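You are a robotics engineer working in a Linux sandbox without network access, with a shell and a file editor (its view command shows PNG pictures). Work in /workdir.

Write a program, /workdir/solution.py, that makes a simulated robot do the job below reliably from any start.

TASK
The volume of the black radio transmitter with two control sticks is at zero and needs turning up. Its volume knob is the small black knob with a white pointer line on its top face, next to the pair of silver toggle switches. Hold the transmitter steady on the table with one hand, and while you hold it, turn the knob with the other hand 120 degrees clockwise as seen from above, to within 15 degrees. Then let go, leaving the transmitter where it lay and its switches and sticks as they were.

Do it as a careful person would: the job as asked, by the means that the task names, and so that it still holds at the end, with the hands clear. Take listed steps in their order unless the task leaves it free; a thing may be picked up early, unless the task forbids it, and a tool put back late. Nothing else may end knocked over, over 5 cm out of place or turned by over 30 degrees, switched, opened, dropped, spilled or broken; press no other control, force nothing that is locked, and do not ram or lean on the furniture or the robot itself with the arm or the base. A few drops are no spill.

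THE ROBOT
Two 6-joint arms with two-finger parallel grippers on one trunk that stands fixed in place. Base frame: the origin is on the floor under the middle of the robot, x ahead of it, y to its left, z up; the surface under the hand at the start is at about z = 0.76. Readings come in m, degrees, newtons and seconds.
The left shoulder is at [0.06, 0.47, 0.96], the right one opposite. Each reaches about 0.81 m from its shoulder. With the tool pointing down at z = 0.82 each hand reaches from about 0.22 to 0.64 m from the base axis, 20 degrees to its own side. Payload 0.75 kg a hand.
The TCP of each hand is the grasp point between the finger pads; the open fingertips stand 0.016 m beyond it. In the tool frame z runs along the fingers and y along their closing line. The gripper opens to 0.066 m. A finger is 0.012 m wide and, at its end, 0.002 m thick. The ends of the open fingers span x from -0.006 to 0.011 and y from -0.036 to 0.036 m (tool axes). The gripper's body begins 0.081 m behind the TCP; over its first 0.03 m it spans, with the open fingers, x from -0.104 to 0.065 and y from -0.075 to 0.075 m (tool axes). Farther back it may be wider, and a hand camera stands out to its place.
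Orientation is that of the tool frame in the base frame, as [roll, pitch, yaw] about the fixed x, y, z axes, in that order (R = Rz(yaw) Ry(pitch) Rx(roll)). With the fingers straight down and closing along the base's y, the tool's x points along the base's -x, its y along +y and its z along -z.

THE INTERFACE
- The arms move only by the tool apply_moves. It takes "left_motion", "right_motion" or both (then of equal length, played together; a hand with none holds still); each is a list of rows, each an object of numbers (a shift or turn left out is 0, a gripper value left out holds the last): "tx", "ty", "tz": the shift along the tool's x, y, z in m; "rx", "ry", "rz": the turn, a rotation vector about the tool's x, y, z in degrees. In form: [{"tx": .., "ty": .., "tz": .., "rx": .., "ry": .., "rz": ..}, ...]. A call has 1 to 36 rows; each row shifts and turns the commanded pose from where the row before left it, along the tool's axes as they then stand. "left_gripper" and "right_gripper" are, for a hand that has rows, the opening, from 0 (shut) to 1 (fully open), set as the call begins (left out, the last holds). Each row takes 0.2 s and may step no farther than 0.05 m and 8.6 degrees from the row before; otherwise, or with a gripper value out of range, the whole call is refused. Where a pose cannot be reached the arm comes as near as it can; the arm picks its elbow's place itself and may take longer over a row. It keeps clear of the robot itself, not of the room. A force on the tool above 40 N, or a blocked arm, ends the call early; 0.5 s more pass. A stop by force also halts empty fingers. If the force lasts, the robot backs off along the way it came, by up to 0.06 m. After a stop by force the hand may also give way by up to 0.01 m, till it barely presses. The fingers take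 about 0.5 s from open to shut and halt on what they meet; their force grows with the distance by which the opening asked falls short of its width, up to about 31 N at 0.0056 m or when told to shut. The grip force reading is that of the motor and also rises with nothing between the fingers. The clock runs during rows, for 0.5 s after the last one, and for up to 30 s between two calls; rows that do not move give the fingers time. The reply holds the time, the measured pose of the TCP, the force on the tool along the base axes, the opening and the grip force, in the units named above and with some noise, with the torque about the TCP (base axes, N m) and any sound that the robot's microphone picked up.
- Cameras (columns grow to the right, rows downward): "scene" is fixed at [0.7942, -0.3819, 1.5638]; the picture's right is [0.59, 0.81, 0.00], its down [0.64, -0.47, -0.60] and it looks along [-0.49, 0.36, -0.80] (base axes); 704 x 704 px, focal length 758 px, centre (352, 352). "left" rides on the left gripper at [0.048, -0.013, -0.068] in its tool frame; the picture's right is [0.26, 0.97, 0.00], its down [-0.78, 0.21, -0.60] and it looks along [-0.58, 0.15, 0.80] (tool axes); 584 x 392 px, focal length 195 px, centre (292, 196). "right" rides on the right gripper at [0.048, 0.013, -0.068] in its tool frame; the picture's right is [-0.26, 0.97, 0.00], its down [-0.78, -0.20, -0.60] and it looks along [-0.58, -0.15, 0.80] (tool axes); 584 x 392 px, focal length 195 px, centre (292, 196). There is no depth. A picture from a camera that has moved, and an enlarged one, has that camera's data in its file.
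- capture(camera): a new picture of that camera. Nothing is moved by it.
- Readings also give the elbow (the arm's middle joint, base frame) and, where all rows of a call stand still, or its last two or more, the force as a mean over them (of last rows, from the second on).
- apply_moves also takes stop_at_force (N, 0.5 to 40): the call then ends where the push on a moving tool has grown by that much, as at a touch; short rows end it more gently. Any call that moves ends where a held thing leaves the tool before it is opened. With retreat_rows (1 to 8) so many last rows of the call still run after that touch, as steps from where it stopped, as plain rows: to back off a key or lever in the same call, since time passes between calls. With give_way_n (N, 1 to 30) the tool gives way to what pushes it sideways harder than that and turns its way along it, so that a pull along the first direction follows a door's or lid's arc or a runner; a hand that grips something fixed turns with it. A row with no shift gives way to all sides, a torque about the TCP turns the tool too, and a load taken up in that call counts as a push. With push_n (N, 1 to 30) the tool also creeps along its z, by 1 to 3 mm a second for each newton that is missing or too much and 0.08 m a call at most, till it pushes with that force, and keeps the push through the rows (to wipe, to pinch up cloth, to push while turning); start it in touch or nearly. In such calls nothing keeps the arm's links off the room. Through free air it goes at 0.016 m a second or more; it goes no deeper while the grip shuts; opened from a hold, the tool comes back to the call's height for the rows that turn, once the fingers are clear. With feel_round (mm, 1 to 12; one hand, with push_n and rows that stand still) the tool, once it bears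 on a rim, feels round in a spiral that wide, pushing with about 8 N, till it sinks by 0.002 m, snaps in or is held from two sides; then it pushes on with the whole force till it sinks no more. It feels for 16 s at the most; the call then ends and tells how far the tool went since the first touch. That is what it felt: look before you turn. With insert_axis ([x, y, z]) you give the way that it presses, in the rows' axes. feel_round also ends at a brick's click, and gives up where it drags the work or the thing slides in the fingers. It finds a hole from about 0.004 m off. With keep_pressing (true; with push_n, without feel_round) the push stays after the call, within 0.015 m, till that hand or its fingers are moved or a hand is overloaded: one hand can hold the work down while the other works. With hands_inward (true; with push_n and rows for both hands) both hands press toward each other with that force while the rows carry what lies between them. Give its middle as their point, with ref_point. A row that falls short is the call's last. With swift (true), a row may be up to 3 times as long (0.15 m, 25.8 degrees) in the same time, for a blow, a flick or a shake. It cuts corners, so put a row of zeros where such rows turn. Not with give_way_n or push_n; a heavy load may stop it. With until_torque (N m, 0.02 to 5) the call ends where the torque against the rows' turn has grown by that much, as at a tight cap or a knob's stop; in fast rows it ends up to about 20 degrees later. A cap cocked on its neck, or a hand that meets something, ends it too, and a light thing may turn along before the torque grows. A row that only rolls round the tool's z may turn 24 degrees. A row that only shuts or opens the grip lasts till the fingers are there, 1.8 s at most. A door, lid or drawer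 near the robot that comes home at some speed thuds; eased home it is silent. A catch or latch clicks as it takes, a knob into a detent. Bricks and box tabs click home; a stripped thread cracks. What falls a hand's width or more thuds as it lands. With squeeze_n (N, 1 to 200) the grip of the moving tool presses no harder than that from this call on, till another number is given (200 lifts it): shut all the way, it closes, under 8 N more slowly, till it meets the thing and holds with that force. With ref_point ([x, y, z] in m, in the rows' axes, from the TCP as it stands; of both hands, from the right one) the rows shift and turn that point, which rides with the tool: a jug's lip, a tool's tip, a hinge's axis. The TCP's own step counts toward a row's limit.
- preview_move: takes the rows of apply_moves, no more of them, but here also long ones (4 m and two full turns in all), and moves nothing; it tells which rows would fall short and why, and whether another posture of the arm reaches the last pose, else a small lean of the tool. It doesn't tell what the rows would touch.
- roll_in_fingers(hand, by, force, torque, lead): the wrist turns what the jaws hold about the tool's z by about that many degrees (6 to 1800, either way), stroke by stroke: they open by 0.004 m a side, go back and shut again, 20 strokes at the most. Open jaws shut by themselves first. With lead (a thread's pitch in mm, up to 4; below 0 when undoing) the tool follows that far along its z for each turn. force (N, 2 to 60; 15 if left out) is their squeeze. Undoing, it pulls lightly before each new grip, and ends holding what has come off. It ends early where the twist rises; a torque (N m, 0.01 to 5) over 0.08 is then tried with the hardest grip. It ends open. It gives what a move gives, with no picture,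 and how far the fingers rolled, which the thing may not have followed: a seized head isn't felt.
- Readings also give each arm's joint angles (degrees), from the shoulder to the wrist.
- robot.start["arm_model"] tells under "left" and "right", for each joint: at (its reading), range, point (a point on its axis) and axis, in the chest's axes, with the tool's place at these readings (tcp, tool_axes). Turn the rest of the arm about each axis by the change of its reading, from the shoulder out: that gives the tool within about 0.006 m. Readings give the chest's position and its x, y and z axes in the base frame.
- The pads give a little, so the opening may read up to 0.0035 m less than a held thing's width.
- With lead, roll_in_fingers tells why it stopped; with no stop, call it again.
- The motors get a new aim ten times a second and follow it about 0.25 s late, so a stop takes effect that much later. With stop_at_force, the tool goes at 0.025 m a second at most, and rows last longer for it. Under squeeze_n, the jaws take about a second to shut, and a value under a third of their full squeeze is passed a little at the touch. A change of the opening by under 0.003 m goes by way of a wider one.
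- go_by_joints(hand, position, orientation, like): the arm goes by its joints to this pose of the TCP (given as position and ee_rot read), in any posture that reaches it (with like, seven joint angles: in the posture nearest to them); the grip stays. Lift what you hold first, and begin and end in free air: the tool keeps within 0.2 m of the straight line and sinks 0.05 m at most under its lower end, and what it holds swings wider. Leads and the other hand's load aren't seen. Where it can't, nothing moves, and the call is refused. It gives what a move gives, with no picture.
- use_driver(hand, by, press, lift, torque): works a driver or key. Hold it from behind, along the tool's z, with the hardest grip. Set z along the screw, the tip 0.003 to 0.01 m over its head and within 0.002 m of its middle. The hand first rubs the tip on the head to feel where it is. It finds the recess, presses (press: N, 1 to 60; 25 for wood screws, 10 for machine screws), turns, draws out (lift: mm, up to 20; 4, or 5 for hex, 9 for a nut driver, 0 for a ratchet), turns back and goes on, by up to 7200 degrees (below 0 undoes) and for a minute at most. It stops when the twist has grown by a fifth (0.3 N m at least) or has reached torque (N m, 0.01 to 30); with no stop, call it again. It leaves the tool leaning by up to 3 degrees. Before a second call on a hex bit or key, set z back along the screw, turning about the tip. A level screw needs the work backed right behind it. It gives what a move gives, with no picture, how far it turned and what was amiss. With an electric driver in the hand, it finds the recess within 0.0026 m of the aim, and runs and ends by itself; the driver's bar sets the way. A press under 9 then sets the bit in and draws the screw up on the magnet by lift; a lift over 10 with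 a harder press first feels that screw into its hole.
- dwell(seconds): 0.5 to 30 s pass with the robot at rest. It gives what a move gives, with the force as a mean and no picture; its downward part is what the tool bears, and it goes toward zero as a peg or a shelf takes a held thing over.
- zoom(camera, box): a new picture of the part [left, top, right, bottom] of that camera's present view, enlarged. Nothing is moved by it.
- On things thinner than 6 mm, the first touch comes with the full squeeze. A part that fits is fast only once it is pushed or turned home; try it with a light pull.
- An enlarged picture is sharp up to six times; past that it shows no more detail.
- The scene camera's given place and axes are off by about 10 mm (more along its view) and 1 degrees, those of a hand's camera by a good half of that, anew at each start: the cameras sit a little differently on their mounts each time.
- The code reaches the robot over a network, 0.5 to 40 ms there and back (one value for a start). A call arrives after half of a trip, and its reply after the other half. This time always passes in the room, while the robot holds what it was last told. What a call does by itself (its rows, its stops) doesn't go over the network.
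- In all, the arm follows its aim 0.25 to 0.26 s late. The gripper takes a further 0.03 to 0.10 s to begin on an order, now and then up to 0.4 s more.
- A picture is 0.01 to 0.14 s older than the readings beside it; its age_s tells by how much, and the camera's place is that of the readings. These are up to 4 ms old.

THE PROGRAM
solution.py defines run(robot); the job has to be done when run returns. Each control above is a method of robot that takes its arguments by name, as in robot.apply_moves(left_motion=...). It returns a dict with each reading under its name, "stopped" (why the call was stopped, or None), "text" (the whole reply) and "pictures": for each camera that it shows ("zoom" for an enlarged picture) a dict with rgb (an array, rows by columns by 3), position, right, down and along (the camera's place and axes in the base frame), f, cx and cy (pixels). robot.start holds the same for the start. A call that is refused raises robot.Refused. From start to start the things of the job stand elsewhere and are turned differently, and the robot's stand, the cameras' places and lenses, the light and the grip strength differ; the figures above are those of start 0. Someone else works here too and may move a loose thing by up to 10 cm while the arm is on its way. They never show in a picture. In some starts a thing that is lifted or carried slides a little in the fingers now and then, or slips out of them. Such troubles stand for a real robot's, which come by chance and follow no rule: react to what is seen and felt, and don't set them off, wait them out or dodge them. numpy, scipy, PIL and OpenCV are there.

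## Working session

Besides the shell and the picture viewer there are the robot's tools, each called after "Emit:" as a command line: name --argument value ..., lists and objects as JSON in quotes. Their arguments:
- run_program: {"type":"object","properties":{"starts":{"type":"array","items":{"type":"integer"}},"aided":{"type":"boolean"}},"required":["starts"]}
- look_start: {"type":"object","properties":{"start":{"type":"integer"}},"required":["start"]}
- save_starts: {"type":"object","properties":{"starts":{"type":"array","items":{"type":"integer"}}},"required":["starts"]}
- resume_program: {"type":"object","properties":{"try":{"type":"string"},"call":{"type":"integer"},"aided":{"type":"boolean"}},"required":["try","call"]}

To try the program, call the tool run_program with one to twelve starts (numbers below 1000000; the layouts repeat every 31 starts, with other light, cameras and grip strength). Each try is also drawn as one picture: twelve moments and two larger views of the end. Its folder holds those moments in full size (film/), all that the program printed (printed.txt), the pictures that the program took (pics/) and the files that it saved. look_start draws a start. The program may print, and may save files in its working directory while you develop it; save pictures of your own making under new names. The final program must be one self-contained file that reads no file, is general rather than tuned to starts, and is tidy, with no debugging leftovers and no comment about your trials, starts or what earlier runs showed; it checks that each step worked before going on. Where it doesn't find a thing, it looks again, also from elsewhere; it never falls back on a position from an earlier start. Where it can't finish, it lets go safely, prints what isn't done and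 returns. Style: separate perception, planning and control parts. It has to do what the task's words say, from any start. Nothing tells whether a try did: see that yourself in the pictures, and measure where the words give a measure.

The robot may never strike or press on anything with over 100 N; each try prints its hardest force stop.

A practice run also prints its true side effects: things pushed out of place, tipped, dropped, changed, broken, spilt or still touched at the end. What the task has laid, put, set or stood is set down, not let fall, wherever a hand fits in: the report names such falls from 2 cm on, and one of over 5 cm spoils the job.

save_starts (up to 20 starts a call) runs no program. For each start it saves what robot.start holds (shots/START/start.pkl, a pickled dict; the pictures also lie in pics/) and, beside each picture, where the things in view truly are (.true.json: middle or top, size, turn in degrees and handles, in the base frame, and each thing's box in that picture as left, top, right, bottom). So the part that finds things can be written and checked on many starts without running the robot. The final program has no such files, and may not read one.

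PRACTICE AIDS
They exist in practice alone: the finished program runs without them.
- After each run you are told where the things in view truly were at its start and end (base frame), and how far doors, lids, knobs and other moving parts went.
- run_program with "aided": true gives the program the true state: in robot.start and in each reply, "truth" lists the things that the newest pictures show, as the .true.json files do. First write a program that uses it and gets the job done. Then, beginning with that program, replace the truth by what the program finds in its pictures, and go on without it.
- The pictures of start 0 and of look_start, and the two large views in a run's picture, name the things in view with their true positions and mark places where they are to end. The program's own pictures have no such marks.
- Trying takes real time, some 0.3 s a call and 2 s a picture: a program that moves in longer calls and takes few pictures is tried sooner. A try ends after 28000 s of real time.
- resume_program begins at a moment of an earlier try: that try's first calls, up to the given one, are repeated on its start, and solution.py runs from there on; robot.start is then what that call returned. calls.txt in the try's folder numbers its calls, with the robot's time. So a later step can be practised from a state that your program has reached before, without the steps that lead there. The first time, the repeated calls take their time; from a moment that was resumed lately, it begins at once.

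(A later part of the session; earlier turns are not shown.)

View /workdir/m1.png

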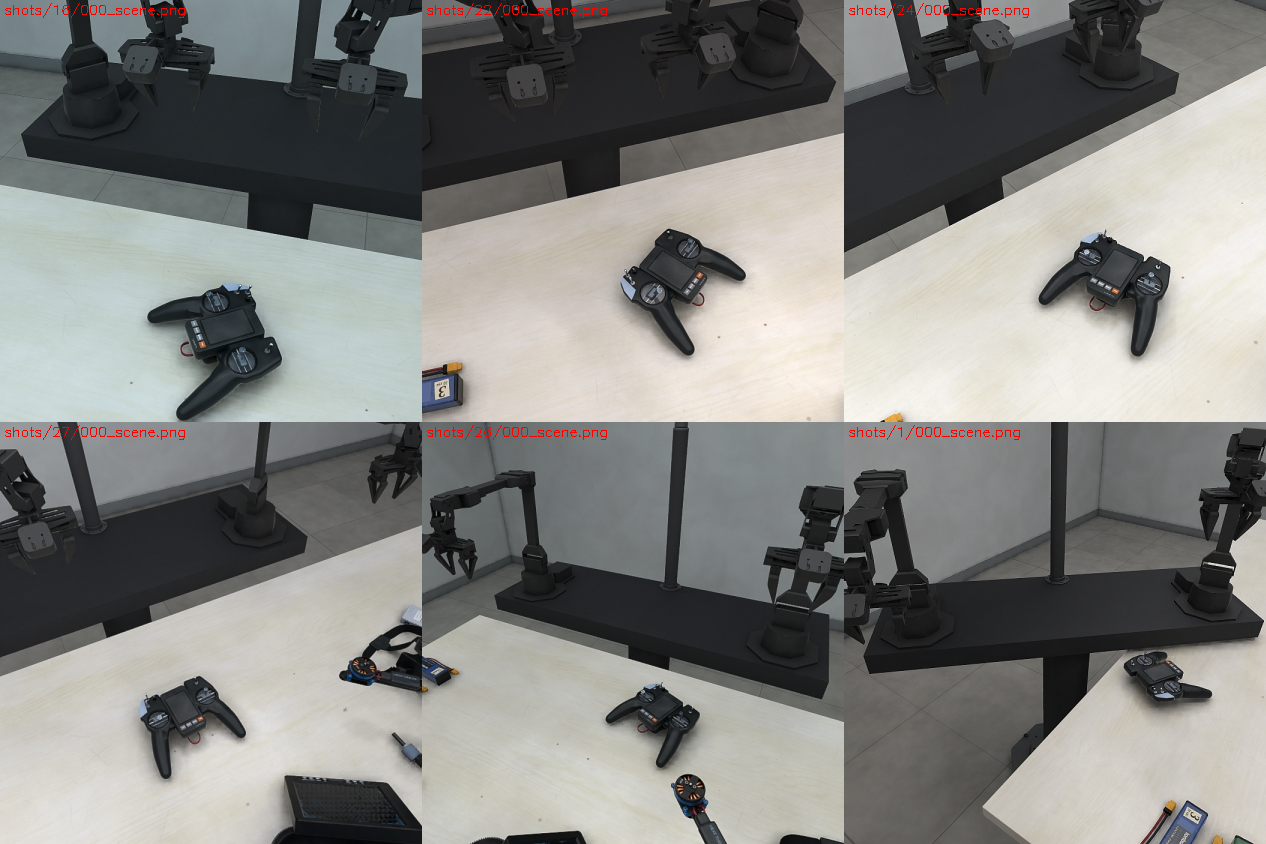

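```bash
cd /workdir; cat build.sh; wc -l src/*; cat src/a_head.py src/b_model.py
```

```text
#!/bin/bash
cd /workdir; cat src/a_head.py src/b_model.py src/c_percept.py src/d_find.py src/f_plan.py src/g_control.py src/z_debug.py > solution.py; python -m py_compile solution.py
   75 src/a_head.py
  153 src/b_model.py
  110 src/c_percept.py
  124 src/d_find.py
  267 src/f_plan.py
  421 src/g_control.py
   17 src/z_debug.py
 1167 total
"""Turn the volume knob of a radio transmitter 120 degrees clockwise.

One hand grips a handle of the transmitter and bears it down on the table.  The
other is steered onto the knob by its own camera and turns it in short strokes
that keep the fingers away from the toggle switches; the knob's white line is
read after every stroke.

Lengths are in millimetres and angles in degrees; a pose is a 4 x 4 matrix.
"""
from collections import namedtuple
from functools import lru_cache
from itertools import product

import cv2
import numpy as np
from scipy import ndimage
from scipy.spatial.distance import cdist
from scipy.spatial.transform import Rotation


class Trouble(Exception):
    """A step did not work out."""


# --------------------------------------------------------------------------
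# Geometry
# --------------------------------------------------------------------------

X, Y, Z = np.eye(3)
inv = np.linalg.inv


def unit(vectors):
    return vectors / np.maximum(np.linalg.norm(vectors, axis=-1, keepdims=True), 1e-12)


def wrap(angle):
    return (angle + 180.0) % 360.0 - 180.0


def frame(rotation=np.eye(3), origin=(0, 0, 0)):
    pose = np.eye(4)
    pose[:3, :3], pose[:3, 3] = rotation, origin
    return pose


def shift(offset):
    return frame(origin=offset)


def turn(rotvec, about=(0, 0, 0)):
    rotation = cv2.Rodrigues(np.radians(np.asarray(rotvec, float)))[0]
    return frame(rotation, about - rotation @ about)


def rotvec_of(pose):
    return Rotation.from_matrix(pose[:3, :3]).as_rotvec(degrees=True)


def apply(pose, points):
    return np.asarray(points, float) @ pose[:3, :3].T + pose[:3, 3]


def heading(vector):
    return np.degrees(np.arctan2(vector[1], vector[0]))


def angle_between(a, b):
    return np.degrees(np.arccos(np.clip(unit(a) @ unit(b), -1, 1)))


def grid(*axes):
    return np.array(list(product(*axes)), float)


# --------------------------------------------------------------------------
# Shapes of the transmitter and of the hands
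#
# The transmitter's frame lies in the middle of its face, with x to the user's
# right, y from the handles to the switches, and z up.  Solids are arrays of
# balls (x, y, z, radius).
# --------------------------------------------------------------------------

TABLE_HEIGHT = 760.0
FACE_HEIGHT = 51.5                      # above the table
KNOB_TOP = np.array([-44.0, 76.6, 8.6])
KNOB_RADIUS = 4.75
NUTS = [(-58.4, 81.05), (-64.9, 64.9), (58.4, 67.0)]
GIMBALS = [(-58.2, 25.3), (60.2, 25.35)]
BUTTONS = [(-22.27 + 13.8 * i, -23.42) for i in range(4)]
SCREEN = (-25.16, 21.9, -11.44, 59.66)
BEZEL = (-27.7, 24.44, -13.98, 62.2)
PLATE = [(-91.5, 46.86), (-72.3, 52.5), (-64.9, 89.9), (-74.0, 86.0), (-85.5, 67.0)]
FACE = [(-81, 20), (-70, 6), (-27, 8), (-27, -31), (24, -31), (24, 8), (70, 6), (83, 20),
        (82, 40), (72, 78), (42, 80), (36, 68), (-30, 70), (-37, 82), (-68, 82), (-84, 50)]
HANDLE = np.array([(66, -8, -22, 21), (77, -30, -27, 19), (82.5, -40, -29.5, 17), (85.5, -50, -32, 15.5),
                   (87.7, -60, -35, 14.5), (90, -70, -38, 12.5), (91.5, -78, -40, 10)], float)
HANDLES = [HANDLE, HANDLE * (-1, 1, 1, 1)]
BARE_SPOTS = np.array([(41, 58, 0), (74, 52, 0), (77, -30, -8), (-77, -30, -8), (85.5, -50, -16.5), (-85.5, -50, -16.5)])

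FULL_GAP = 66.0
TIP_Z = 16.0                            # the fingertips, in the tool frame
TIP_FRONT, TIP_REAR, TIP_THICKNESS = 8.3, -1.4, 1.6
FRONT_SLOPE, REAR_SLOPE, OUTER_SLOPE, INNER_SLOPE = 0.203, 0.345, 0.435, 0.092
FINGER_ROOT = np.array([(21, 2, -36), (22, 30, -38), (22, 42, -52), (20, 42, -75), (-30, 0, -85), (-25, 2, -50)])

# Points on edges; seen along its tangent in a picture, an edge is bright on the left.
Edges = namedtuple("Edges", "points tangents")


def joined(parts):
    return Edges(*(np.vstack(column) for column in zip(*parts)))


def path_edges(corners, spacing, margin=0.8):
    parts = []
    for a, b in zip(corners[:-1], corners[1:]):
        length, tangent = np.linalg.norm(b - a), unit(b - a)
        inset = min(margin, length / 2)
        steps = np.linspace(inset, length - inset, max(1, round(length / spacing)))
        parts.append((a + np.outer(steps, tangent), np.tile(tangent, (len(steps), 1))))
    return joined(parts)


def loop_edges(corners, z, spacing, bright_inside=True):
    corners = np.c_[corners, np.full(len(corners), z)][::1 if bright_inside else -1]
    return path_edges(np.vstack([corners, corners[:1]]), spacing)


def rectangle(left, right, bottom, top):
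    return np.array([(left, bottom), (right, bottom), (right, top), (left, top)], float)


def ring(centre, radius, count, phase=0.0):
    angles = np.radians(phase + np.arange(count) * 360.0 / count)
    return np.asarray(centre) + radius * np.c_[np.cos(angles), np.sin(angles)]


def face_edges():
    """The lines on the transmitter's face that do not move with any control."""
    parts = [loop_edges(rectangle(*SCREEN), 4.97, 3),
             loop_edges(rectangle(*BEZEL), 4.36, 3, bright_inside=False),
             path_edges(np.c_[PLATE[:3], np.full(3, 0.44)], 1.5)]
    parts += [loop_edges(rectangle(-5.5, 5.5, -4.4, 4.4) + at, 6.14, 3) for at in BUTTONS]
    parts += [loop_edges(ring(at, 4.14, 6, 30), 2.59, 1.5) for at in NUTS]
    for at in GIMBALS:
        parts.append(loop_edges(ring(at, 21.56, 48), 0.06, 3))
        parts.append(loop_edges(ring(at, 23.92, 48), 0.0, 3, bright_inside=False))
    return joined(parts)


def handle_edges(eye):
    """The outline of both handles against the table, as seen from a point."""
    parts = []
    for handle in HANDLES:
        centres, radii = handle[1:, :3], handle[1:, 3:]
        sight = unit(centres - eye)
        left = unit(np.cross(np.gradient(centres, axis=0), sight))
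        onward = np.cross(sight[-1], left[-1])
        cap = centres[-1] + ring((0, 0), radii[-1], 12)[1:6] @ np.array([left[-1], onward])
        parts.append(path_edges(np.vstack([centres + radii * left, cap, (centres - radii * left)[::-1]]), 1.5))
    return joined(parts)


def finger_corners(side, gap, back):
    """A finger's cross-section `back` behind its tip: front outer, front inner, rear inner, rear outer."""
    front, rear = TIP_FRONT + FRONT_SLOPE * back, TIP_REAR - REAR_SLOPE * back
    inner = side * (gap / 2 + INNER_SLOPE * back)
    outer = side * (gap / 2 + TIP_THICKNESS + OUTER_SLOPE * back)
    return np.c_[[front, front, rear, rear], [outer, inner, inner, outer], np.full(4, TIP_Z - back)]


def finger_hull(side, gap):
    return np.vstack([finger_corners(side, gap, 0), (FINGER_ROOT + Y * gap / 2) * (1, side, 1)])


def finger_edges(gap):
    """The outline of both fingertips as the hand's camera sees it."""
    parts = []
    for side in (-1, 1):
        tip, root = finger_corners(side, gap, 0), finger_corners(side, gap, 25)
        parts.append(path_edges(np.array([root[0], *tip[:3], root[2]])[::-side], 1.2))
    return joined(parts)


def balls(points, radius):
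    points = np.reshape(points, (-1, 3))
    return np.c_[points, np.broadcast_to(radius, len(points))]


def placed_balls(pose, solid):
    return balls(apply(pose, solid[:, :3]), solid[:, 3])


def clearance(first, second):
    return (cdist(first[:, :3], second[:, :3]) - first[:, 3:] - second[:, 3]).min()


def fingertip_balls(gap):
    """The skin of the fingers' last 24 mm."""
    sections = [finger_corners(side, gap, back) for side in (-1, 1) for back in range(0, 25, 2)]
    return balls([np.linspace(corners, np.roll(corners, 1, axis=0), 6, endpoint=False) for corners in sections], 0.0)


@lru_cache(maxsize=None)
def hand_balls(gap):
    return np.vstack([
        balls([finger_corners(side, gap, back) for side in (-1, 1) for back in (0, 12, 25, 40, 55)], 1.0),
        balls(grid([-18, 3, 24], [-gap / 2 - 15, gap / 2 + 15], [-50, -68]), 12),   # the fingers' roots
        balls(grid([-8, 10], np.linspace(-56, 56, 6), [-97]), 23),                  # their rail
        balls(grid([56], [-15, 15], [-80]), 15),                                    # the camera
        balls([(-85, 0, -117), (-45, 0, -120)], (32, 22)),                          # the bracket on the back
        balls(grid([0], [0], [-135, -165, -200]), 36)])                             # the wrist


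FACE_EDGES = face_edges()
SHELL_BALLS = np.vstack([
    balls(grid(np.linspace(-76, 78, 12), np.linspace(10, 76, 6), [-13, -35]), 15),
    balls(grid(np.linspace(-19, 16, 4), [-25, -10], [-9, -30]), 15), *HANDLES])
SWITCH_BALLS = np.vstack([np.linspace((x, y, 1, 1.4), (x, y + 6, 16, 2.3), 9) for x, y in NUTS])
BY_THE_KNOB_BALLS = np.vstack([
    SWITCH_BALLS, balls([(*at, 2) for at in ring(NUTS[0], 4.1, 12)], 0.5),
    balls([(*at, 3) for at in ring((-24.5, 69), 6.5, 24)] + [(-31, y, 3) for y in range(55, 69, 2)], 1.5)])
CONTROL_BALLS = np.vstack([
    SWITCH_BALLS, balls([(60.2, 25.4, 10), (60.2, 25.4, 21), (-58.2, 19, 10), (-58.2, 14, 20)], 7),
    balls([(x, y, 2) for x, y in BUTTONS] + [KNOB_TOP - 4 * Z], 7)])
```

```bash
cd /workdir; cat src/g_control.py; cat src/z_debug.py
```

```text
# --------------------------------------------------------------------------
# Control
# --------------------------------------------------------------------------

TURN = 120.0
TURN_TOLERANCE = 4.0
KNOB_SQUEEZE, HANDLE_SQUEEZE = 14.0, 18.0       # newtons
PINCH_BEARING, PRESS_BEARING = 4.0, 14.0        # the holding hand aims this far below where it rests
JOINT_SAG = np.array([0.0, 1.5, 0.45, 0.0, 0.0, 0.0])           # a joint rests this far past its aim,
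JOINT_FRICTION = np.array([0.1, 1.2, 0.35, 0.12, 0.2, 0.25])    # give or take this much
JOINT_GRAIN = np.array([0.04, 0.05, 0.08, 0.15, 0.15, 0.4])     # less than this is not worth a move
LEARNING = 0.2
TABLE_AREA = ((200, 750), (-350, 400))
MOST_ROWS = 36


class HeldUp(Trouble):
    """A move ended early."""


def row_between(start, end):
    step = inv(start) @ end
    return dict(zip(("tx", "ty", "tz", "rx", "ry", "rz"), map(float, np.r_[step[:3, 3] / 1000, rotvec_of(step)])))


class Link:
    """The robot and its newest readings."""

    def __init__(self, robot):
        self.robot, self.start, self.readings = robot, robot.start, robot.start
        self.unsure = {"left", "right"}         # the hands whose commanded pose is not known

    def act(self, control, **arguments):
        try:
            self.readings = getattr(self.robot, control)(**arguments)
        except self.robot.Refused as refusal:
            raise Trouble(f"the robot refused a move ({refusal})") from None
        if self.readings["stopped"] or "out of reach" in self.readings["text"]:
            self.unsure = {"left", "right"}
            DBG("HELD UP", self.readings["text"][:300])
            raise HeldUp(f"a move was held up ({self.readings['stopped'] or 'out of reach'})")

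    def view(self, camera):
        return View(self.robot.capture(camera=camera)["pictures"][camera])

    def close_view(self, camera, pixels):
        """The part of a camera's picture round these pixels, enlarged."""
        size = View(self.start["pictures"][camera]).size
        low, high = (np.clip(end, 0, size) for end in (pixels.min(axis=0), pixels.max(axis=0)))
        half = size / 2 * np.clip(((high - low) / size).max(), 1 / 6, 0.98)
        centre = np.clip((low + high) / 2, half + 1, size - half - 1)
        box = [round(float(edge)) for edge in np.r_[centre - half, centre + half]]
        return View(self.robot.zoom(camera=camera, box=box)["pictures"]["zoom"])


class Hand:
    """Moves one arm and its fingers, making up for the sag and the friction in its joints."""

    def __init__(self, link, name):
        self.link, self.name, self.arm = link, name, Arm(link.start, name)
        self.aim = None
        self.sag, self.friction = JOINT_SAG, JOINT_FRICTION
        self.way_back = []

    def reading(self, key):
        return self.link.readings[f"{self.name}_{key}"]

    @property
    def joints(self):
        """The joint angles, with their rounding undone by the tool's position."""
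        rounded = np.array(self.reading("joint angles"))[REAL_JOINTS]
        tool, points, axes = self.arm.chain(rounded)
        slopes = np.radians(np.cross(axes, tool[:3, 3] - points))
        error = 1000 * np.array(self.reading("position")) - tool[:3, 3]
        return rounded + slopes @ np.linalg.solve(slopes.T @ slopes + 10 * np.eye(3), error)

    @property
    def pose(self):
        return self.arm.pose(self.joints)

    @property
    def gap(self):
        return 1000 * self.reading("finger_gap")

    def send(self, rows, **options):
        for at in range(0, len(rows), MOST_ROWS):
            self.link.act("apply_moves", **{f"{self.name}_motion": rows[at:at + MOST_ROWS]}, **options)

    def aim_anew(self, joints):
        """A move by the robot's own joint control, after which the commanded pose is known."""
        pose = self.arm.pose(joints)
        angles = Rotation.from_matrix(pose[:3, :3]).as_euler("xyz", degrees=True)
        self.link.act("go_by_joints", hand=self.name, position=(pose[:3, 3] / 1000).tolist(),
                      orientation=angles.tolist(), like=np.insert(joints, ELBOW, 0).tolist())
        self.aim = joints
        self.link.unsure.discard(self.name)

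    def known_aim(self):
        if self.name in self.link.unsure:
            self.aim_anew(self.joints - self.sag)
        return self.aim

    def aim_through(self, aims):
        poses = [self.arm.pose(joints) for joints in (self.known_aim(), *aims)]
        self.send([row_between(a, b) for a, b in zip(poses, poses[1:])])
        self.aim = aims[-1]

    def follow(self, path, learn):
        """Go through these postures, one a row.  Each joint's aim leads it by its friction until it is there."""
        start = self.joints
        moving = abs(path[-1] - start) > JOINT_GRAIN
        directions = np.sign(np.diff([start, *path], axis=0)) * moving
        leads = directions * self.friction - self.sag
        self.aim_through([start + leads[0], *(path + leads), path[-1] + leads[-1], path[-1] - self.sag])
        miss = np.clip((self.joints - path[-1]) * moving, -JOINT_FRICTION, JOINT_FRICTION)
        DBG(self.name, "moved", path[-1] - start, "miss", self.joints - path[-1], "sag", self.sag[1:3], "fr", self.friction[1:3],
            "err", self.pose[:3, 3] - self.arm.pose(path[-1])[:3, 3], "F", self.reading("force"), "t", self.link.readings["time"])
        if learn:
            self.sag = self.sag + LEARNING * miss
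            self.friction = np.maximum(self.friction - LEARNING * directions[-1] * miss, 0.3 * JOINT_FRICTION)

    def pursue(self, path_from_here, learn):
        """Follow a path.  Friction alone can set off the robot's force stop, so it is taken up again once."""
        try:
            self.follow(path_from_here(), learn)
        except HeldUp:
            self.follow(path_from_here(), learn=False)

    def travel(self, joints):
        """A long move through free air."""
        self.pursue(lambda: self.arm.sweep(self.joints, joints), learn=True)

    def glide(self, pose, learn=True):
        """A short straight move."""
        self.pursue(lambda: self.arm.line(self.joints, pose), learn)

    def settle(self, pose, level, upright):
        """Glide to a pose, to within these distances along the table and above it."""
        for _ in range(5):
            self.glide(pose)
            error = self.pose[:3, 3] - pose[:3, 3]
            if np.hypot(*error[:2]) < level and abs(error[2]) < upright:
                break

    def roll(self, degrees):
        """Turn the hand about its own axis, clockwise as seen from its wrist."""
        _, _, axes = self.arm.chain(self.joints)
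        change = np.eye(6)[ROLL] * degrees * np.sign(axes[ROLL] @ self.pose[:3, 2])
        self.aim_through(self.known_aim() + np.outer(np.linspace(0, 1, int(abs(degrees) / 8.4) + 2)[1:], change))

    def open(self, gap):
        self.send([{}] * 3, **{f"{self.name}_gripper": gap / FULL_GAP})
        if abs(self.gap - gap) > 1:
            self.send([{}] * 4)
        if abs(self.gap - gap) > 2.5:
            raise Trouble(f"the {self.name} hand's fingers did not go to their opening")

    def shut(self, newtons):
        self.send([{}] * 5, **{f"{self.name}_gripper": 0.0}, squeeze_n=newtons)
        for _ in range(4):
            before = self.gap
            self.send([{}])
            DBG("shut", before, self.gap, self.reading("grasp_force"))
            if abs(self.gap - before) < 0.3:
                break


class Eye:
    """A hand's camera.  It keeps the transmitter's place in the terms of that hand's readings."""

    def __init__(self, hand):
        self.hand, self.link, self.name = hand, hand.link, hand.name
        self.wide = View(self.link.start["pictures"][self.name])
        self.stated_mount = inv(self.wide.pose) @ hand.pose
        self.mount = None               # the tool's true pose before the camera
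        self.backdrop = None
        self.droop = np.eye(3)          # the turn from the tool as it reads to the tool as it is
        self.face = None

    def camera(self):
        reading = self.hand.pose
        return frame(self.droop @ reading[:3, :3], reading[:3, 3]) @ inv(self.mount)

    def reading_at(self, grip):
        """What the motors read when the tool has this pose in the transmitter's frame."""
        tool = self.face @ grip
        return frame(self.droop.T @ tool[:3, :3], tool[:3, 3])

    def calibrate(self):
        """Find the fingers in the picture.  Pictures add up, so that they stand out of any dark backdrop."""
        spread = finger_edges(FULL_GAP).points[:, None] + grid(*[(-8, 8)] * 3)
        view = self.link.close_view(self.name, self.wide.pixels(self.stated_mount, spread.reshape(-1, 3)))
        view.shade = self.backdrop = view.shade if self.backdrop is None else np.maximum(view.shade, self.backdrop)
        self.mount = fit_fingers(view, self.stated_mount, self.hand.gap)

    def masked(self, view, others):
        for side in (-1, 1):
            view.hide_hull(self.mount, finger_hull(side, self.hand.gap))
        view.hide_balls(inv(self.camera()), others)
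        return view

    def look(self, others, fit, about, leeway, **how):
        """Look for the transmitter near its last place.  Gives the view and its pose before the camera, or None."""
        expected = inv(self.camera()) @ self.face
        spread = about[:, None] + grid(*[(-leeway, leeway)] * 2, [0])
        view = self.masked(self.link.close_view(self.name, self.wide.pixels(expected, spread.reshape(-1, 3))), others)
        seen = fit(view, expected, leeway, **how)
        if seen is None:
            return None
        normal = (self.hand.pose @ inv(self.mount) @ seen)[:3, 2]
        self.droop = leaning(-normal, angle_between(normal, Z))[:3, :3]
        before, self.face = self.face, self.camera() @ seen
        DBG(self.name, "face", self.face[:3, 3], round(heading(self.face[:3, 0]), 1), "change", self.face[:3, 3] - before[:3, 3],
            "droop", rotvec_of(self.droop), "tool", (inv(seen) @ self.mount)[:3, 3])
        return view, seen

    def search(self, others, area):
        """Look for the transmitter anywhere in an area of the table."""
        view = self.masked(self.link.view(self.name), others)
        for self.face in face_candidates(view, self.camera(), area, TABLE_HEIGHT + FACE_HEIGHT, count=2):
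            if self.look(others, fit_face, FACE_EDGES.points, leeway=12, sway=4):
                return True
        return False


def spot_from_scene(link):
    """Roughly where the scene camera sees the transmitter, or None."""
    view = link.view("scene")
    for candidate in face_candidates(view, view.pose, TABLE_AREA, TABLE_HEIGHT + FACE_HEIGHT, count=3):
        if fit_face(view, inv(view.pose) @ candidate, leeway=9) is not None:
            return candidate[:3, 3]
    return None


class Job:
    """The steps of the job, in their order."""

    def __init__(self, robot):
        self.link = Link(robot)
        self.hands = {name: Hand(self.link, name) for name in ("left", "right")}
        self.eyes = {name: Eye(hand) for name, hand in self.hands.items()}
        self.plan = None
        self.zero = None                # the pointer's heading before any turn
        self.turned = 0.0

    def other_arm(self, name):
        other = self.hands["left" if name == "right" else "right"]
        return other.arm.body(other.joints, round(other.gap))

    def survey(self):
        """Bring both hands to their lookouts and find the transmitter with each one's camera."""
        for eye in self.eyes.values():
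            if eye.mount is None:
                eye.hand.open(FULL_GAP)
                eye.calibrate()
        spot = spot_from_scene(self.link)
        area = TABLE_AREA if spot is None else [(at - 140, at + 140) for at in spot[:2]]
        target = np.array([450, 50, TABLE_HEIGHT + FACE_HEIGHT]) if spot is None else spot
        for hand in sorted(self.hands.values(), key=lambda hand: abs(hand.pose[1, 3] - target[1])):
            self.go_to_lookout(hand, target, 0)
        for name, eye in self.eyes.items():
            for swing in (0, 35, -35, 70):
                if swing:
                    self.go_to_lookout(eye.hand, target, swing)
                if eye.mount is None:
                    eye.calibrate()
                if eye.mount is not None and eye.search(self.other_arm(name), area):
                    break
                area = TABLE_AREA if eye.mount is not None else area
            else:
                raise Trouble(f"the {name} hand's camera does not find the transmitter")

    @staticmethod
    def go_to_lookout(hand, target, swing):
        joints = hand.arm.posture(lookout(hand.arm, target, swing))
        if joints is None:
            raise Trouble(f"the {hand.name} hand cannot reach its lookout")
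        hand.aim_anew(joints)

    def make_plan(self):
        face = self.eyes["left"].face.copy()
        face[:3, 3] = np.mean([eye.face[:3, 3] for eye in self.eyes.values()], axis=0)
        postures = {name: hand.joints for name, hand in self.hands.items()}
        self.plan = plan_job([hand.arm for hand in self.hands.values()], face, postures)
        DBG("PLAN", self.plan.turner, "lean", lean_of(self.plan.stroke.grip), heading(self.plan.stroke.grip[:3, 0]), self.plan.stroke.route[-1],
            "hold", self.plan.hold.grip[:3, 3], lean_of(self.plan.hold.grip), self.plan.hold.width, self.plan.hold_route[-1])

    def look(self, name, fits, about, leeway):
        for fit in fits:
            sighting = self.eyes[name].look(self.other_arm(name), fit, about, leeway)
            if sighting:
                return sighting
        raise Trouble(f"the {name} hand's camera does not see the transmitter where it was")

    def take_hold(self):
        """Bring the holding hand down on the transmitter, looking on the way whether it still lies there."""
        name, hold = self.plan.holder, self.plan.hold
        hand, eye = self.hands[name], self.eyes[name]
        whole = np.vstack([FACE_EDGES.points, *(handle[:, :3] for handle in HANDLES)])
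        hand.open(max(hold.gap, KNOB_GAP))
        hand.way_back.append(hand.joints)
        hand.travel(self.plan.hold_route[0])
        self.look(name, (fit_face, fit_outline), whole, leeway=21)
        hand.way_back.append(hand.joints)
        for back in (STANDOFF, STANDOFF / 2):
            hand.glide(eye.reading_at(hold.grip @ shift(-Z * back)))
            self.look(name, (fit_outline,), whole, leeway=9)
        if hold.width:
            hand.settle(eye.reading_at(hold.grip), level=2, upright=3)
            hand.shut(HANDLE_SQUEEZE)
        else:
            hand.open(0)
            hand.settle(eye.reading_at(shift(Z * 6) @ hold.grip), level=2, upright=3)
        self.bear_down()

    def bear_down(self):
        """Lower the holding hand's aim until it rests on the transmitter."""
        hand = self.hands[self.plan.holder]
        for _ in range(4):
            hand.glide(shift(-Z * (PINCH_BEARING if self.plan.hold.width else PRESS_BEARING)) @ hand.pose, learn=False)
            if self.is_held():
                return
        raise Trouble("the holding hand does not come to rest on the transmitter")

    def is_held(self):
        hand, hold = self.hands[self.plan.holder], self.plan.hold
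        above_aim = hand.pose[2, 3] - hand.arm.pose(hand.aim + hand.sag)[2, 3]
        DBG("held?", above_aim, hand.gap, hand.reading("force"), (inv(self.eyes[hand.name].reading_at(hold.grip)) @ hand.pose)[:3, 3])
        if abs(hand.gap - hold.width) > 9:
            raise Trouble("the handle is not between the fingers")
        return hold.width > 0 or above_aim > 0.6 * PRESS_BEARING

    def look_at_knob(self):
        """The fingertips' place in the transmitter's frame, or None if the pointer cannot be read."""
        name = self.plan.turner
        view, seen = self.look(name, (fit_face,), KNOB_TOP + grid((-28, 60), (-45, 12), [-8]), leeway=4.5)
        pointer = read_pointer(view, seen)
        if pointer is None:
            return None
        self.zero = pointer if self.zero is None else self.zero
        self.turned = wrap(self.zero - pointer - TURN) + TURN
        DBG("POINTER", pointer, self.turned)
        return apply(inv(seen) @ self.eyes[name].mount, Z * TIP_Z)

    def line_up(self, grip, level, upright):
        """Steer the turning hand by its camera until it is within these distances of a pose."""
        hand, eye = self.hands[self.plan.turner], self.eyes[self.plan.turner]
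        for _ in range(6):
            tips = self.look_at_knob()
            error = np.full(3, np.inf) if tips is None else tips - apply(grip, Z * TIP_Z)
            DBG("line up", error)
            if np.hypot(*error[:2]) < level and abs(error[2]) < upright:
                return
            hand.settle(eye.reading_at(grip), 0.7 * level, 0.7 * upright)
        raise Trouble("the turning hand does not line up with the knob")

    def reach_knob(self):
        hand, eye, stroke = self.hands[self.plan.turner], self.eyes[self.plan.turner], self.plan.stroke
        hand.open(KNOB_GAP)
        hand.way_back.append(hand.joints)
        hand.travel(stroke.route[0])
        self.look(hand.name, (fit_face,), FACE_EDGES.points, leeway=27)
        hand.way_back.append(hand.joints)
        for back, level, upright in ((HOVER, 3, 5), (10, 1.5, 3.5), (0, 1.3, 2.2)):
            hand.glide(eye.reading_at(stroke.grip @ shift(-Z * back)))
            self.line_up(stroke.grip @ shift(-Z * back), level, upright)

    def turn_knob(self):
        hand, eye, stroke = self.hands[self.plan.turner], self.eyes[self.plan.turner], self.plan.stroke
        for _ in range(10):
            left_over = TURN - self.turned
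            if abs(left_over) < TURN_TOLERANCE:
                return
            roll = np.clip(left_over / np.ceil(abs(left_over) / STROKE_SPAN - 0.1), -STROKE_SPAN, STROKE_SPAN)
            first = stroke.grip @ turn(-Z * roll / 2)
            hand.roll(rotvec_of(inv(hand.pose) @ eye.reading_at(first))[2])
            self.line_up(first, level=1.4, upright=2.5)
            if not self.is_held():
                self.bear_down()
            hand.shut(KNOB_SQUEEZE)
            if not 5 < hand.gap < 13:
                raise Trouble("the knob is not between the fingers")
            hand.roll(roll)
            hand.open(KNOB_GAP)
            self.look_at_knob()
        raise Trouble("the knob does not follow the fingers")

    def withdraw(self, name, gap, distance):
        """Open a hand, draw it straight back and take it out the way it came."""
        hand = self.hands[name]
        if len(hand.way_back) > 1:
            hand.glide(hand.pose, learn=False)
            hand.open(gap)
            hand.glide(hand.pose @ shift(-Z * distance), learn=False)
        while hand.way_back:
            hand.travel(hand.way_back.pop())

    def let_go(self):
        if self.plan:
            self.withdraw(self.plan.turner, KNOB_GAP, HOVER)
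            self.withdraw(self.plan.holder, self.plan.hold.gap, 50)


def run(robot):
    job = Job(robot)
    for _ in range(2):
        try:
            job.survey()
            job.make_plan()
            job.take_hold()
            job.reach_knob()
            job.turn_knob()
            job.let_go()
            break
        except Trouble as trouble:
            print("TROUBLE", trouble)
            DBG("TROUBLE", trouble)
            job.let_go()
    print(f"turned {job.turned:.1f}")




_N = [0]
def DBG(*args, view=None, pose=None, edges=None, fit=None, image=None):
    np.set_printoptions(precision=2, suppress=True, linewidth=250)
    _N[0] += 1
    if view is not None:
        im = (255 * (view.rgb / 255.) ** .6).astype(np.uint8)
        im[view.usable == 0] //= np.array([1, 2, 2], np.uint8)
        im = cv2.resize(im, None, fx=2, fy=2)
        for p, m, v in zip(view.pixels(pose, edges.points), fit.matched, fit.visible):
            if v: cv2.circle(im, tuple(np.int32(np.round(2 * p + .5))), 2, (0, 255, 0) if m else (255, 0, 0), -1)
        cv2.imwrite(f"d{_N[0]:03d}_{args[0]}.jpg", im[..., ::-1])
    if image is not None:
        cv2.imwrite(f"d{_N[0]:03d}_{args[0]}.jpg", cv2.normalize(image, None, 0, 255, cv2.NORM_MINMAX)[::-1].astype(np.uint8))
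    with open("debug.txt", "a") as f:
        print(_N[0], *args, file=f)
```

```bash
cd /workdir; cat src/c_percept.py src/d_find.py
```

```text
# --------------------------------------------------------------------------
# Perception
# --------------------------------------------------------------------------

class View:
    """A picture with its pinhole camera; `pose` is the camera's stated place."""

    def __init__(self, picture):
        self.rgb = np.asarray(picture["rgb"])
        self.shade = np.log(self.rgb.astype(np.float32).mean(axis=2) + 12)
        self.size = np.array(self.shade.shape[::-1])
        self.focal = picture["f"]
        self.centre = np.array([picture["cx"], picture["cy"]]) - 0.5
        axes = np.column_stack([picture[name] for name in ("right", "down", "along")])
        self.pose = frame(Rotation.from_matrix(axes).as_matrix(), 1000 * np.asarray(picture["position"]))
        self.usable = np.ones(self.shade.shape, np.uint8)

    def pixels(self, pose, points):
        """Where points fall whose frame has this pose before the camera."""
        seen = apply(pose, points)
        return self.focal * seen[..., :2] / np.maximum(seen[..., 2:], 1.0) + self.centre

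    def sample(self, image, pixels, border=cv2.BORDER_REPLICATE):
        pixels = np.clip(pixels, -1e4, 1e4).astype(np.float32)
        flat = pixels.reshape(len(pixels), -1, 2)
        values = cv2.remap(image, flat, None, cv2.INTER_LINEAR, borderMode=border)
        return values.reshape(pixels.shape[:-1] + image.shape[2:])

    def shows(self, pixels):
        return self.sample(self.usable, pixels, cv2.BORDER_CONSTANT) > 0

    def hide_hull(self, pose, points):
        cv2.fillConvexPoly(self.usable, cv2.convexHull(np.int32(self.pixels(pose, points))), 0)

    def hide_balls(self, pose, solid):
        seen = placed_balls(pose, solid)
        for centre, (depth, radius) in zip(self.pixels(pose, solid[:, :3]), seen[:, 2:]):
            if depth > 2 * radius:
                cv2.circle(self.usable, tuple(np.int32(centre)), int(self.focal * (radius + 6) / depth), 0, -1)

    def edge_frames(self, pose, edges):
        """Each edge point's pixel, its direction, its bright side and the pixels in a millimetre."""
        pixels = self.pixels(pose, edges.points)
        along = unit(self.pixels(pose, edges.points + 0.1 * edges.tangents) - pixels)
        scale = self.focal / np.maximum(apply(pose, edges.points)[:, 2], 1.0)
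        return pixels, along, along[:, ::-1] * (1, -1), scale


Fit = namedtuple("Fit", "pose matched visible spread")


def search_shift(view, poses, edges, shifts, blur):
    """These poses, each moved by the shift that suits it, in the order of how well their edges match."""
    sigma = max(0.7, blur * np.median(view.edge_frames(poses[0], edges)[3]))
    slope = np.dstack(np.gradient(cv2.GaussianBlur(view.shade, (0, 0), sigma))[::-1]) * sigma
    slope = np.float32(slope * view.usable[..., None] / (np.linalg.norm(slope, axis=2, keepdims=True) + 0.04))
    best = []
    for pose in poses:
        bright = view.edge_frames(pose, edges)[2]
        pixels = view.pixels(pose, shifts[:, None] + edges.points)
        scores = (view.sample(slope, pixels, cv2.BORDER_CONSTANT) * bright).sum(axis=(1, 2))
        best.append((scores.max(), pose @ shift(shifts[scores.argmax()])))
    return [pose for _, pose in sorted(best, key=lambda entry: -entry[0])]


def measure_edges(view, pose, edges, reach, contrast):
    """How far each edge truly lies to its bright side, and whether it was found and is in view."""
    pixels, along, bright, scale = view.edge_frames(pose, edges)
    step, sigma = 0.1, max(0.25, 0.7 / np.median(scale))
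    offsets = np.arange(-reach - 3 * sigma, reach + 3 * sigma, step)
    across = offsets[:, None, None] * bright[:, None, None] + np.c_[[-0.3, 0, 0.3]] * along[:, None, None]
    probes = pixels[:, None, None] + scale[:, None, None, None] * across
    visible = view.shows(probes[:, [0, -1], 1]).all(axis=1)
    profile = view.sample(view.shade, probes).mean(axis=2)
    rise = ndimage.gaussian_filter1d(profile, sigma / step, axis=1, order=1) * 2.5 * sigma / step
    left, middle, right = rise[:, :-2], rise[:, 1:-1], rise[:, 2:]
    offsets = offsets[1:-1]
    peaks = (middle >= left) & (middle > right) & (middle > contrast) & (abs(offsets) < reach)
    merit = peaks * np.sqrt(abs(middle)) * np.exp(-0.5 * (offsets / reach) ** 2)
    pick = np.arange(len(merit)), merit.argmax(axis=1)
    bend = np.minimum(left[pick] - 2 * middle[pick] + right[pick], -1e-9)
    distance = offsets[pick[1]] + step * np.clip(0.5 * (left[pick] - right[pick]) / bend, -1, 1)
    return distance, visible & peaks[pick], visible


def fit_edges(view, pose, edges, pivot, slack, reaches, contrast=0.06):
    """Refine a pose by its edges.  `slack` is how many degrees and mm it may well be off at `pivot`, by axis."""
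    weight = np.diag(np.asarray(slack, float) ** -2)
    moved = np.zeros(6)

    def placed(x):
        return pose @ shift(x[3:]) @ turn(x[:3], pivot)

    for reach in reaches:
        distance, found, visible = measure_edges(view, placed(moved), edges, reach, contrast)
        pixels, _, bright, scale = view.edge_frames(placed(moved), edges)
        slopes = np.column_stack([
            ((view.pixels(placed(moved + 0.01 * e), edges.points) - pixels) * bright).sum(axis=1) / scale / 0.01
            for e in np.eye(6)])
        noise, change = max(reach / 4, 0.3 / np.median(scale)), np.zeros(6)
        for _ in range(8):
            misfit = distance - slopes @ change
            trust = found / (noise ** 2 + misfit ** 2) / 2
            information = slopes.T @ (trust[:, None] * slopes) + weight
            change = np.linalg.solve(information, slopes.T @ (trust * distance) - weight @ moved)
        moved += change
    matched = found & (abs(misfit) < 2 * noise)
    return Fit(placed(moved), matched, visible, np.sqrt(np.trace(inv(information)[3:, 3:])))


def face_sketch(cell, half):
    """The face's shades and its outline, drawn on a square of 2 * half millimetres."""
    def fill(image, corners, value):
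        cv2.fillPoly(image, [np.int32(np.round(np.asarray(corners) + half))], value)

    shades = np.zeros((2 * half + 1, 2 * half + 1), np.float32)
    outline = shades.copy()
    fill(outline, FACE, 1)
    fill(shades, rectangle(*BEZEL), -0.15)
    fill(shades, rectangle(*SCREEN), 0.3)
    fill(shades, PLATE, 1.1)
    for at in GIMBALS:
        fill(shades, ring(at, 24, 24), -0.3)
        fill(shades, ring(at, 21, 24), 0.45)
    for at in NUTS:
        fill(shades, ring(at, 3.5, 6), 0.8)
    for at in BUTTONS:
        fill(shades, rectangle(-5.5, 5.5, -4.4, 4.4) + at, 0.8)
    return cv2.GaussianBlur(shades, (0, 0), 0.6 * cell), outline


def shell_sketch(sight, cell, half):
    """The dark shell on a light table, as seen along `sight`, and the part of the drawing that counts."""
    shell = np.zeros((2 * half + 1, 2 * half + 1), np.float32)
    for *centre, radius in SHELL_BALLS:
        at = (centre - sight * centre[2] / sight[2])[:2] + half
        cv2.ellipse(shell, (tuple(at), (2 * radius / -sight[2], 2 * radius), heading(sight)), 1, -1)
    return -cv2.GaussianBlur(shell, (0, 0), cell), cv2.dilate(shell, np.ones((41, 41)))


def likeness(shade, shown, sketch, mask):
    """The correlation of a sketch with a partly shown picture, at every shift."""
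    n, a, aa, b, bb, ab = (cv2.matchTemplate(image, kernel * mask, cv2.TM_CCORR) for image, kernel in (
        (shown, 1), (shade * shown, 1), (shade ** 2 * shown, 1),
        (shown, sketch), (shown, sketch ** 2), (shade * shown, sketch)))
    n = np.maximum(n, 1)
    variances = np.maximum(aa - a * a / n, 0.01 * n) * np.maximum(bb - b * b / n, 0.01 * n)
    return (ab - a * b / n) / np.sqrt(variances) * np.sqrt(n / mask.sum())


def face_candidates(view, camera, area, height, count):
    """Poses within `area` (x and y limits) of a level plane that look most like the transmitter."""
    cell, half = 3, 135
    columns, rows = (np.arange(low - half, high + half, cell / 2) for low, high in area)
    plane = np.dstack([*np.meshgrid(columns, rows), np.full((len(rows), len(columns)), height)])
    pixels = view.pixels(inv(camera), plane)
    shown = view.shows(pixels)[::2, ::2].astype(np.float32)
    shade = cv2.GaussianBlur(view.sample(view.shade, pixels) - view.shade.mean(), (0, 0), 1.0)[::2, ::2]
    sight = unit(np.r_[np.mean(area, axis=1), height] - camera[:3, 3])
    scores, yaws, face = [], np.arange(0, 360, 6), face_sketch(cell, half)
    for yaw in yaws:
        spin = cv2.getRotationMatrix2D((half, half), -float(yaw), 1)
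        shell = shell_sketch(sight @ turn(Z * yaw)[:3, :3], cell, half)
        scores.append(sum(
            likeness(shade, shown, *(cv2.warpAffine(image, spin, image.shape)[::cell, ::cell] for image in sketch))
            for sketch in (face, shell)))
    scores = np.array(scores)
    best, best_yaw = scores.max(axis=0), yaws[scores.argmax(axis=0)]
    peaks = np.argwhere(best == ndimage.maximum_filter(best, 9))
    peaks = sorted(peaks, key=lambda at: -best[tuple(at)])[:count]
    return [shift((area[0][0] + cell * i, area[1][0] + cell * j, height)) @ turn(Z * best_yaw[j, i])
            for j, i in peaks if best[j, i] > 0.4]


def best_fit(view, starts, edges, pivot, slack, reaches):
    """The pose that the best of these starts leads to, if most of the edges in view bear it out."""
    fit = max((fit_edges(view, pose, edges, pivot, slack, reaches) for pose in starts), key=lambda fit: fit.matched.sum())
    DBG("fit", fit.matched.sum(), fit.visible.sum(), round(fit.spread, 2), view=view, pose=fit.pose, edges=edges, fit=fit)
    return fit.pose if fit.matched.sum() >= max(45, 0.6 * fit.visible.sum()) else None


def fit_face(view, pose, leeway, sway=0.0):
    """The transmitter's pose before the camera, from one off by `leeway` mm and tilted by `sway`; or None."""
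    in_view = FACE_EDGES.points[view.shows(view.pixels(pose, FACE_EDGES.points))]
    if len(in_view) < 60:
        return None
    pivot, starts = in_view.mean(axis=0), [pose]
    if leeway > 3:
        steps, sight = np.arange(-leeway, leeway + 1, 1.5), inv(pose)[:3, 3] - pivot
        tilts = np.unique(sway * np.array([0 * X, X, -X, Y, -Y]), axis=0)
        starts = [pose @ shift(sight * nearer) @ turn(tilt + Z * yaw, pivot)
                  for tilt, yaw, nearer in product(tilts, (-6, -3, 0, 3, 6), np.linspace(-0.12, 0.12, 7))]
        sparse = Edges(*(part[::3] for part in FACE_EDGES))
        starts = search_shift(view, starts, sparse, grid(steps, steps, [0]), 1.3)[:4]
    return best_fit(view, starts, FACE_EDGES, pivot, (4, 4, 4, 10, 10, 10), (4, 3, 2, 1.2, 0.8, 0.6))


def fit_outline(view, pose, leeway):
    """The same from close to a handle, where little of the face shows: only a slide on the table is sought."""
    edges, steps = joined([FACE_EDGES, handle_edges(inv(pose)[:3, 3])]), np.arange(-leeway, leeway + 1, 1.5)
    in_view = edges.points[view.shows(view.pixels(pose, edges.points))]
    if len(in_view) < 45:
        return None
    starts = search_shift(view, [pose], edges, grid(steps, steps, [0]), 1.3)
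    return best_fit(view, starts, edges, in_view.mean(axis=0), (0.2, 0.2, 1, 4, 4, 0.4), (5, 4, 3))


def fit_fingers(view, pose, gap):
    """The tool's pose before its own camera, from the outline of the fingers; or None."""
    edges, steps = finger_edges(gap), np.arange(-18, 19, 1.5)
    pose = search_shift(view, [pose], edges, grid(steps, steps, steps), 1.0)[0]
    fit = fit_edges(view, pose, edges, Z * TIP_Z, (0.5, 0.5, 0.5, 5, 5, 5), (3, 2, 1, 0.6), contrast=0.3)
    DBG("fingers", fit.matched.sum(), fit.visible.sum(), round(fit.spread, 2), view=view, pose=fit.pose, edges=edges, fit=fit)
    return fit.pose if fit.matched.reshape(2, -1).mean(axis=1).min() > 0.8 else None


def read_pointer(view, pose):
    """The heading of the knob's white line on the transmitter's face, or None."""
    steps = np.arange(-5.5, 5.5, 0.08)
    offsets = np.dstack([*np.meshgrid(steps, steps), np.zeros((len(steps), len(steps)))])
    shade = view.sample(view.shade, view.pixels(pose, KNOB_TOP + offsets))
    on_knob = np.linalg.norm(offsets, axis=2) < KNOB_RADIUS + 0.2
    dark, bright = np.percentile(shade[on_knob], (40, 98))
    blobs, _ = ndimage.label(on_knob & (shade > 0.4 * dark + 0.6 * bright))
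    if bright - dark < 0.4:
        return None
    line = offsets[blobs == np.bincount(blobs[blobs > 0]).argmax()][:, :2]
    variances, axes = np.linalg.eigh(np.cov(line.T))
    (width, length), (aside, outward) = np.sqrt(12 * variances), line.mean(axis=0) @ axes
    DBG("pointer", np.round([width, length, aside, outward, bright - dark], 2), image=shade)
    sound = width < 1.7 and 3 < length < 5.5 and abs(aside) < 1 and abs(outward) > 1.2
    return heading(axes[:, 1] * outward) if sound else None
```

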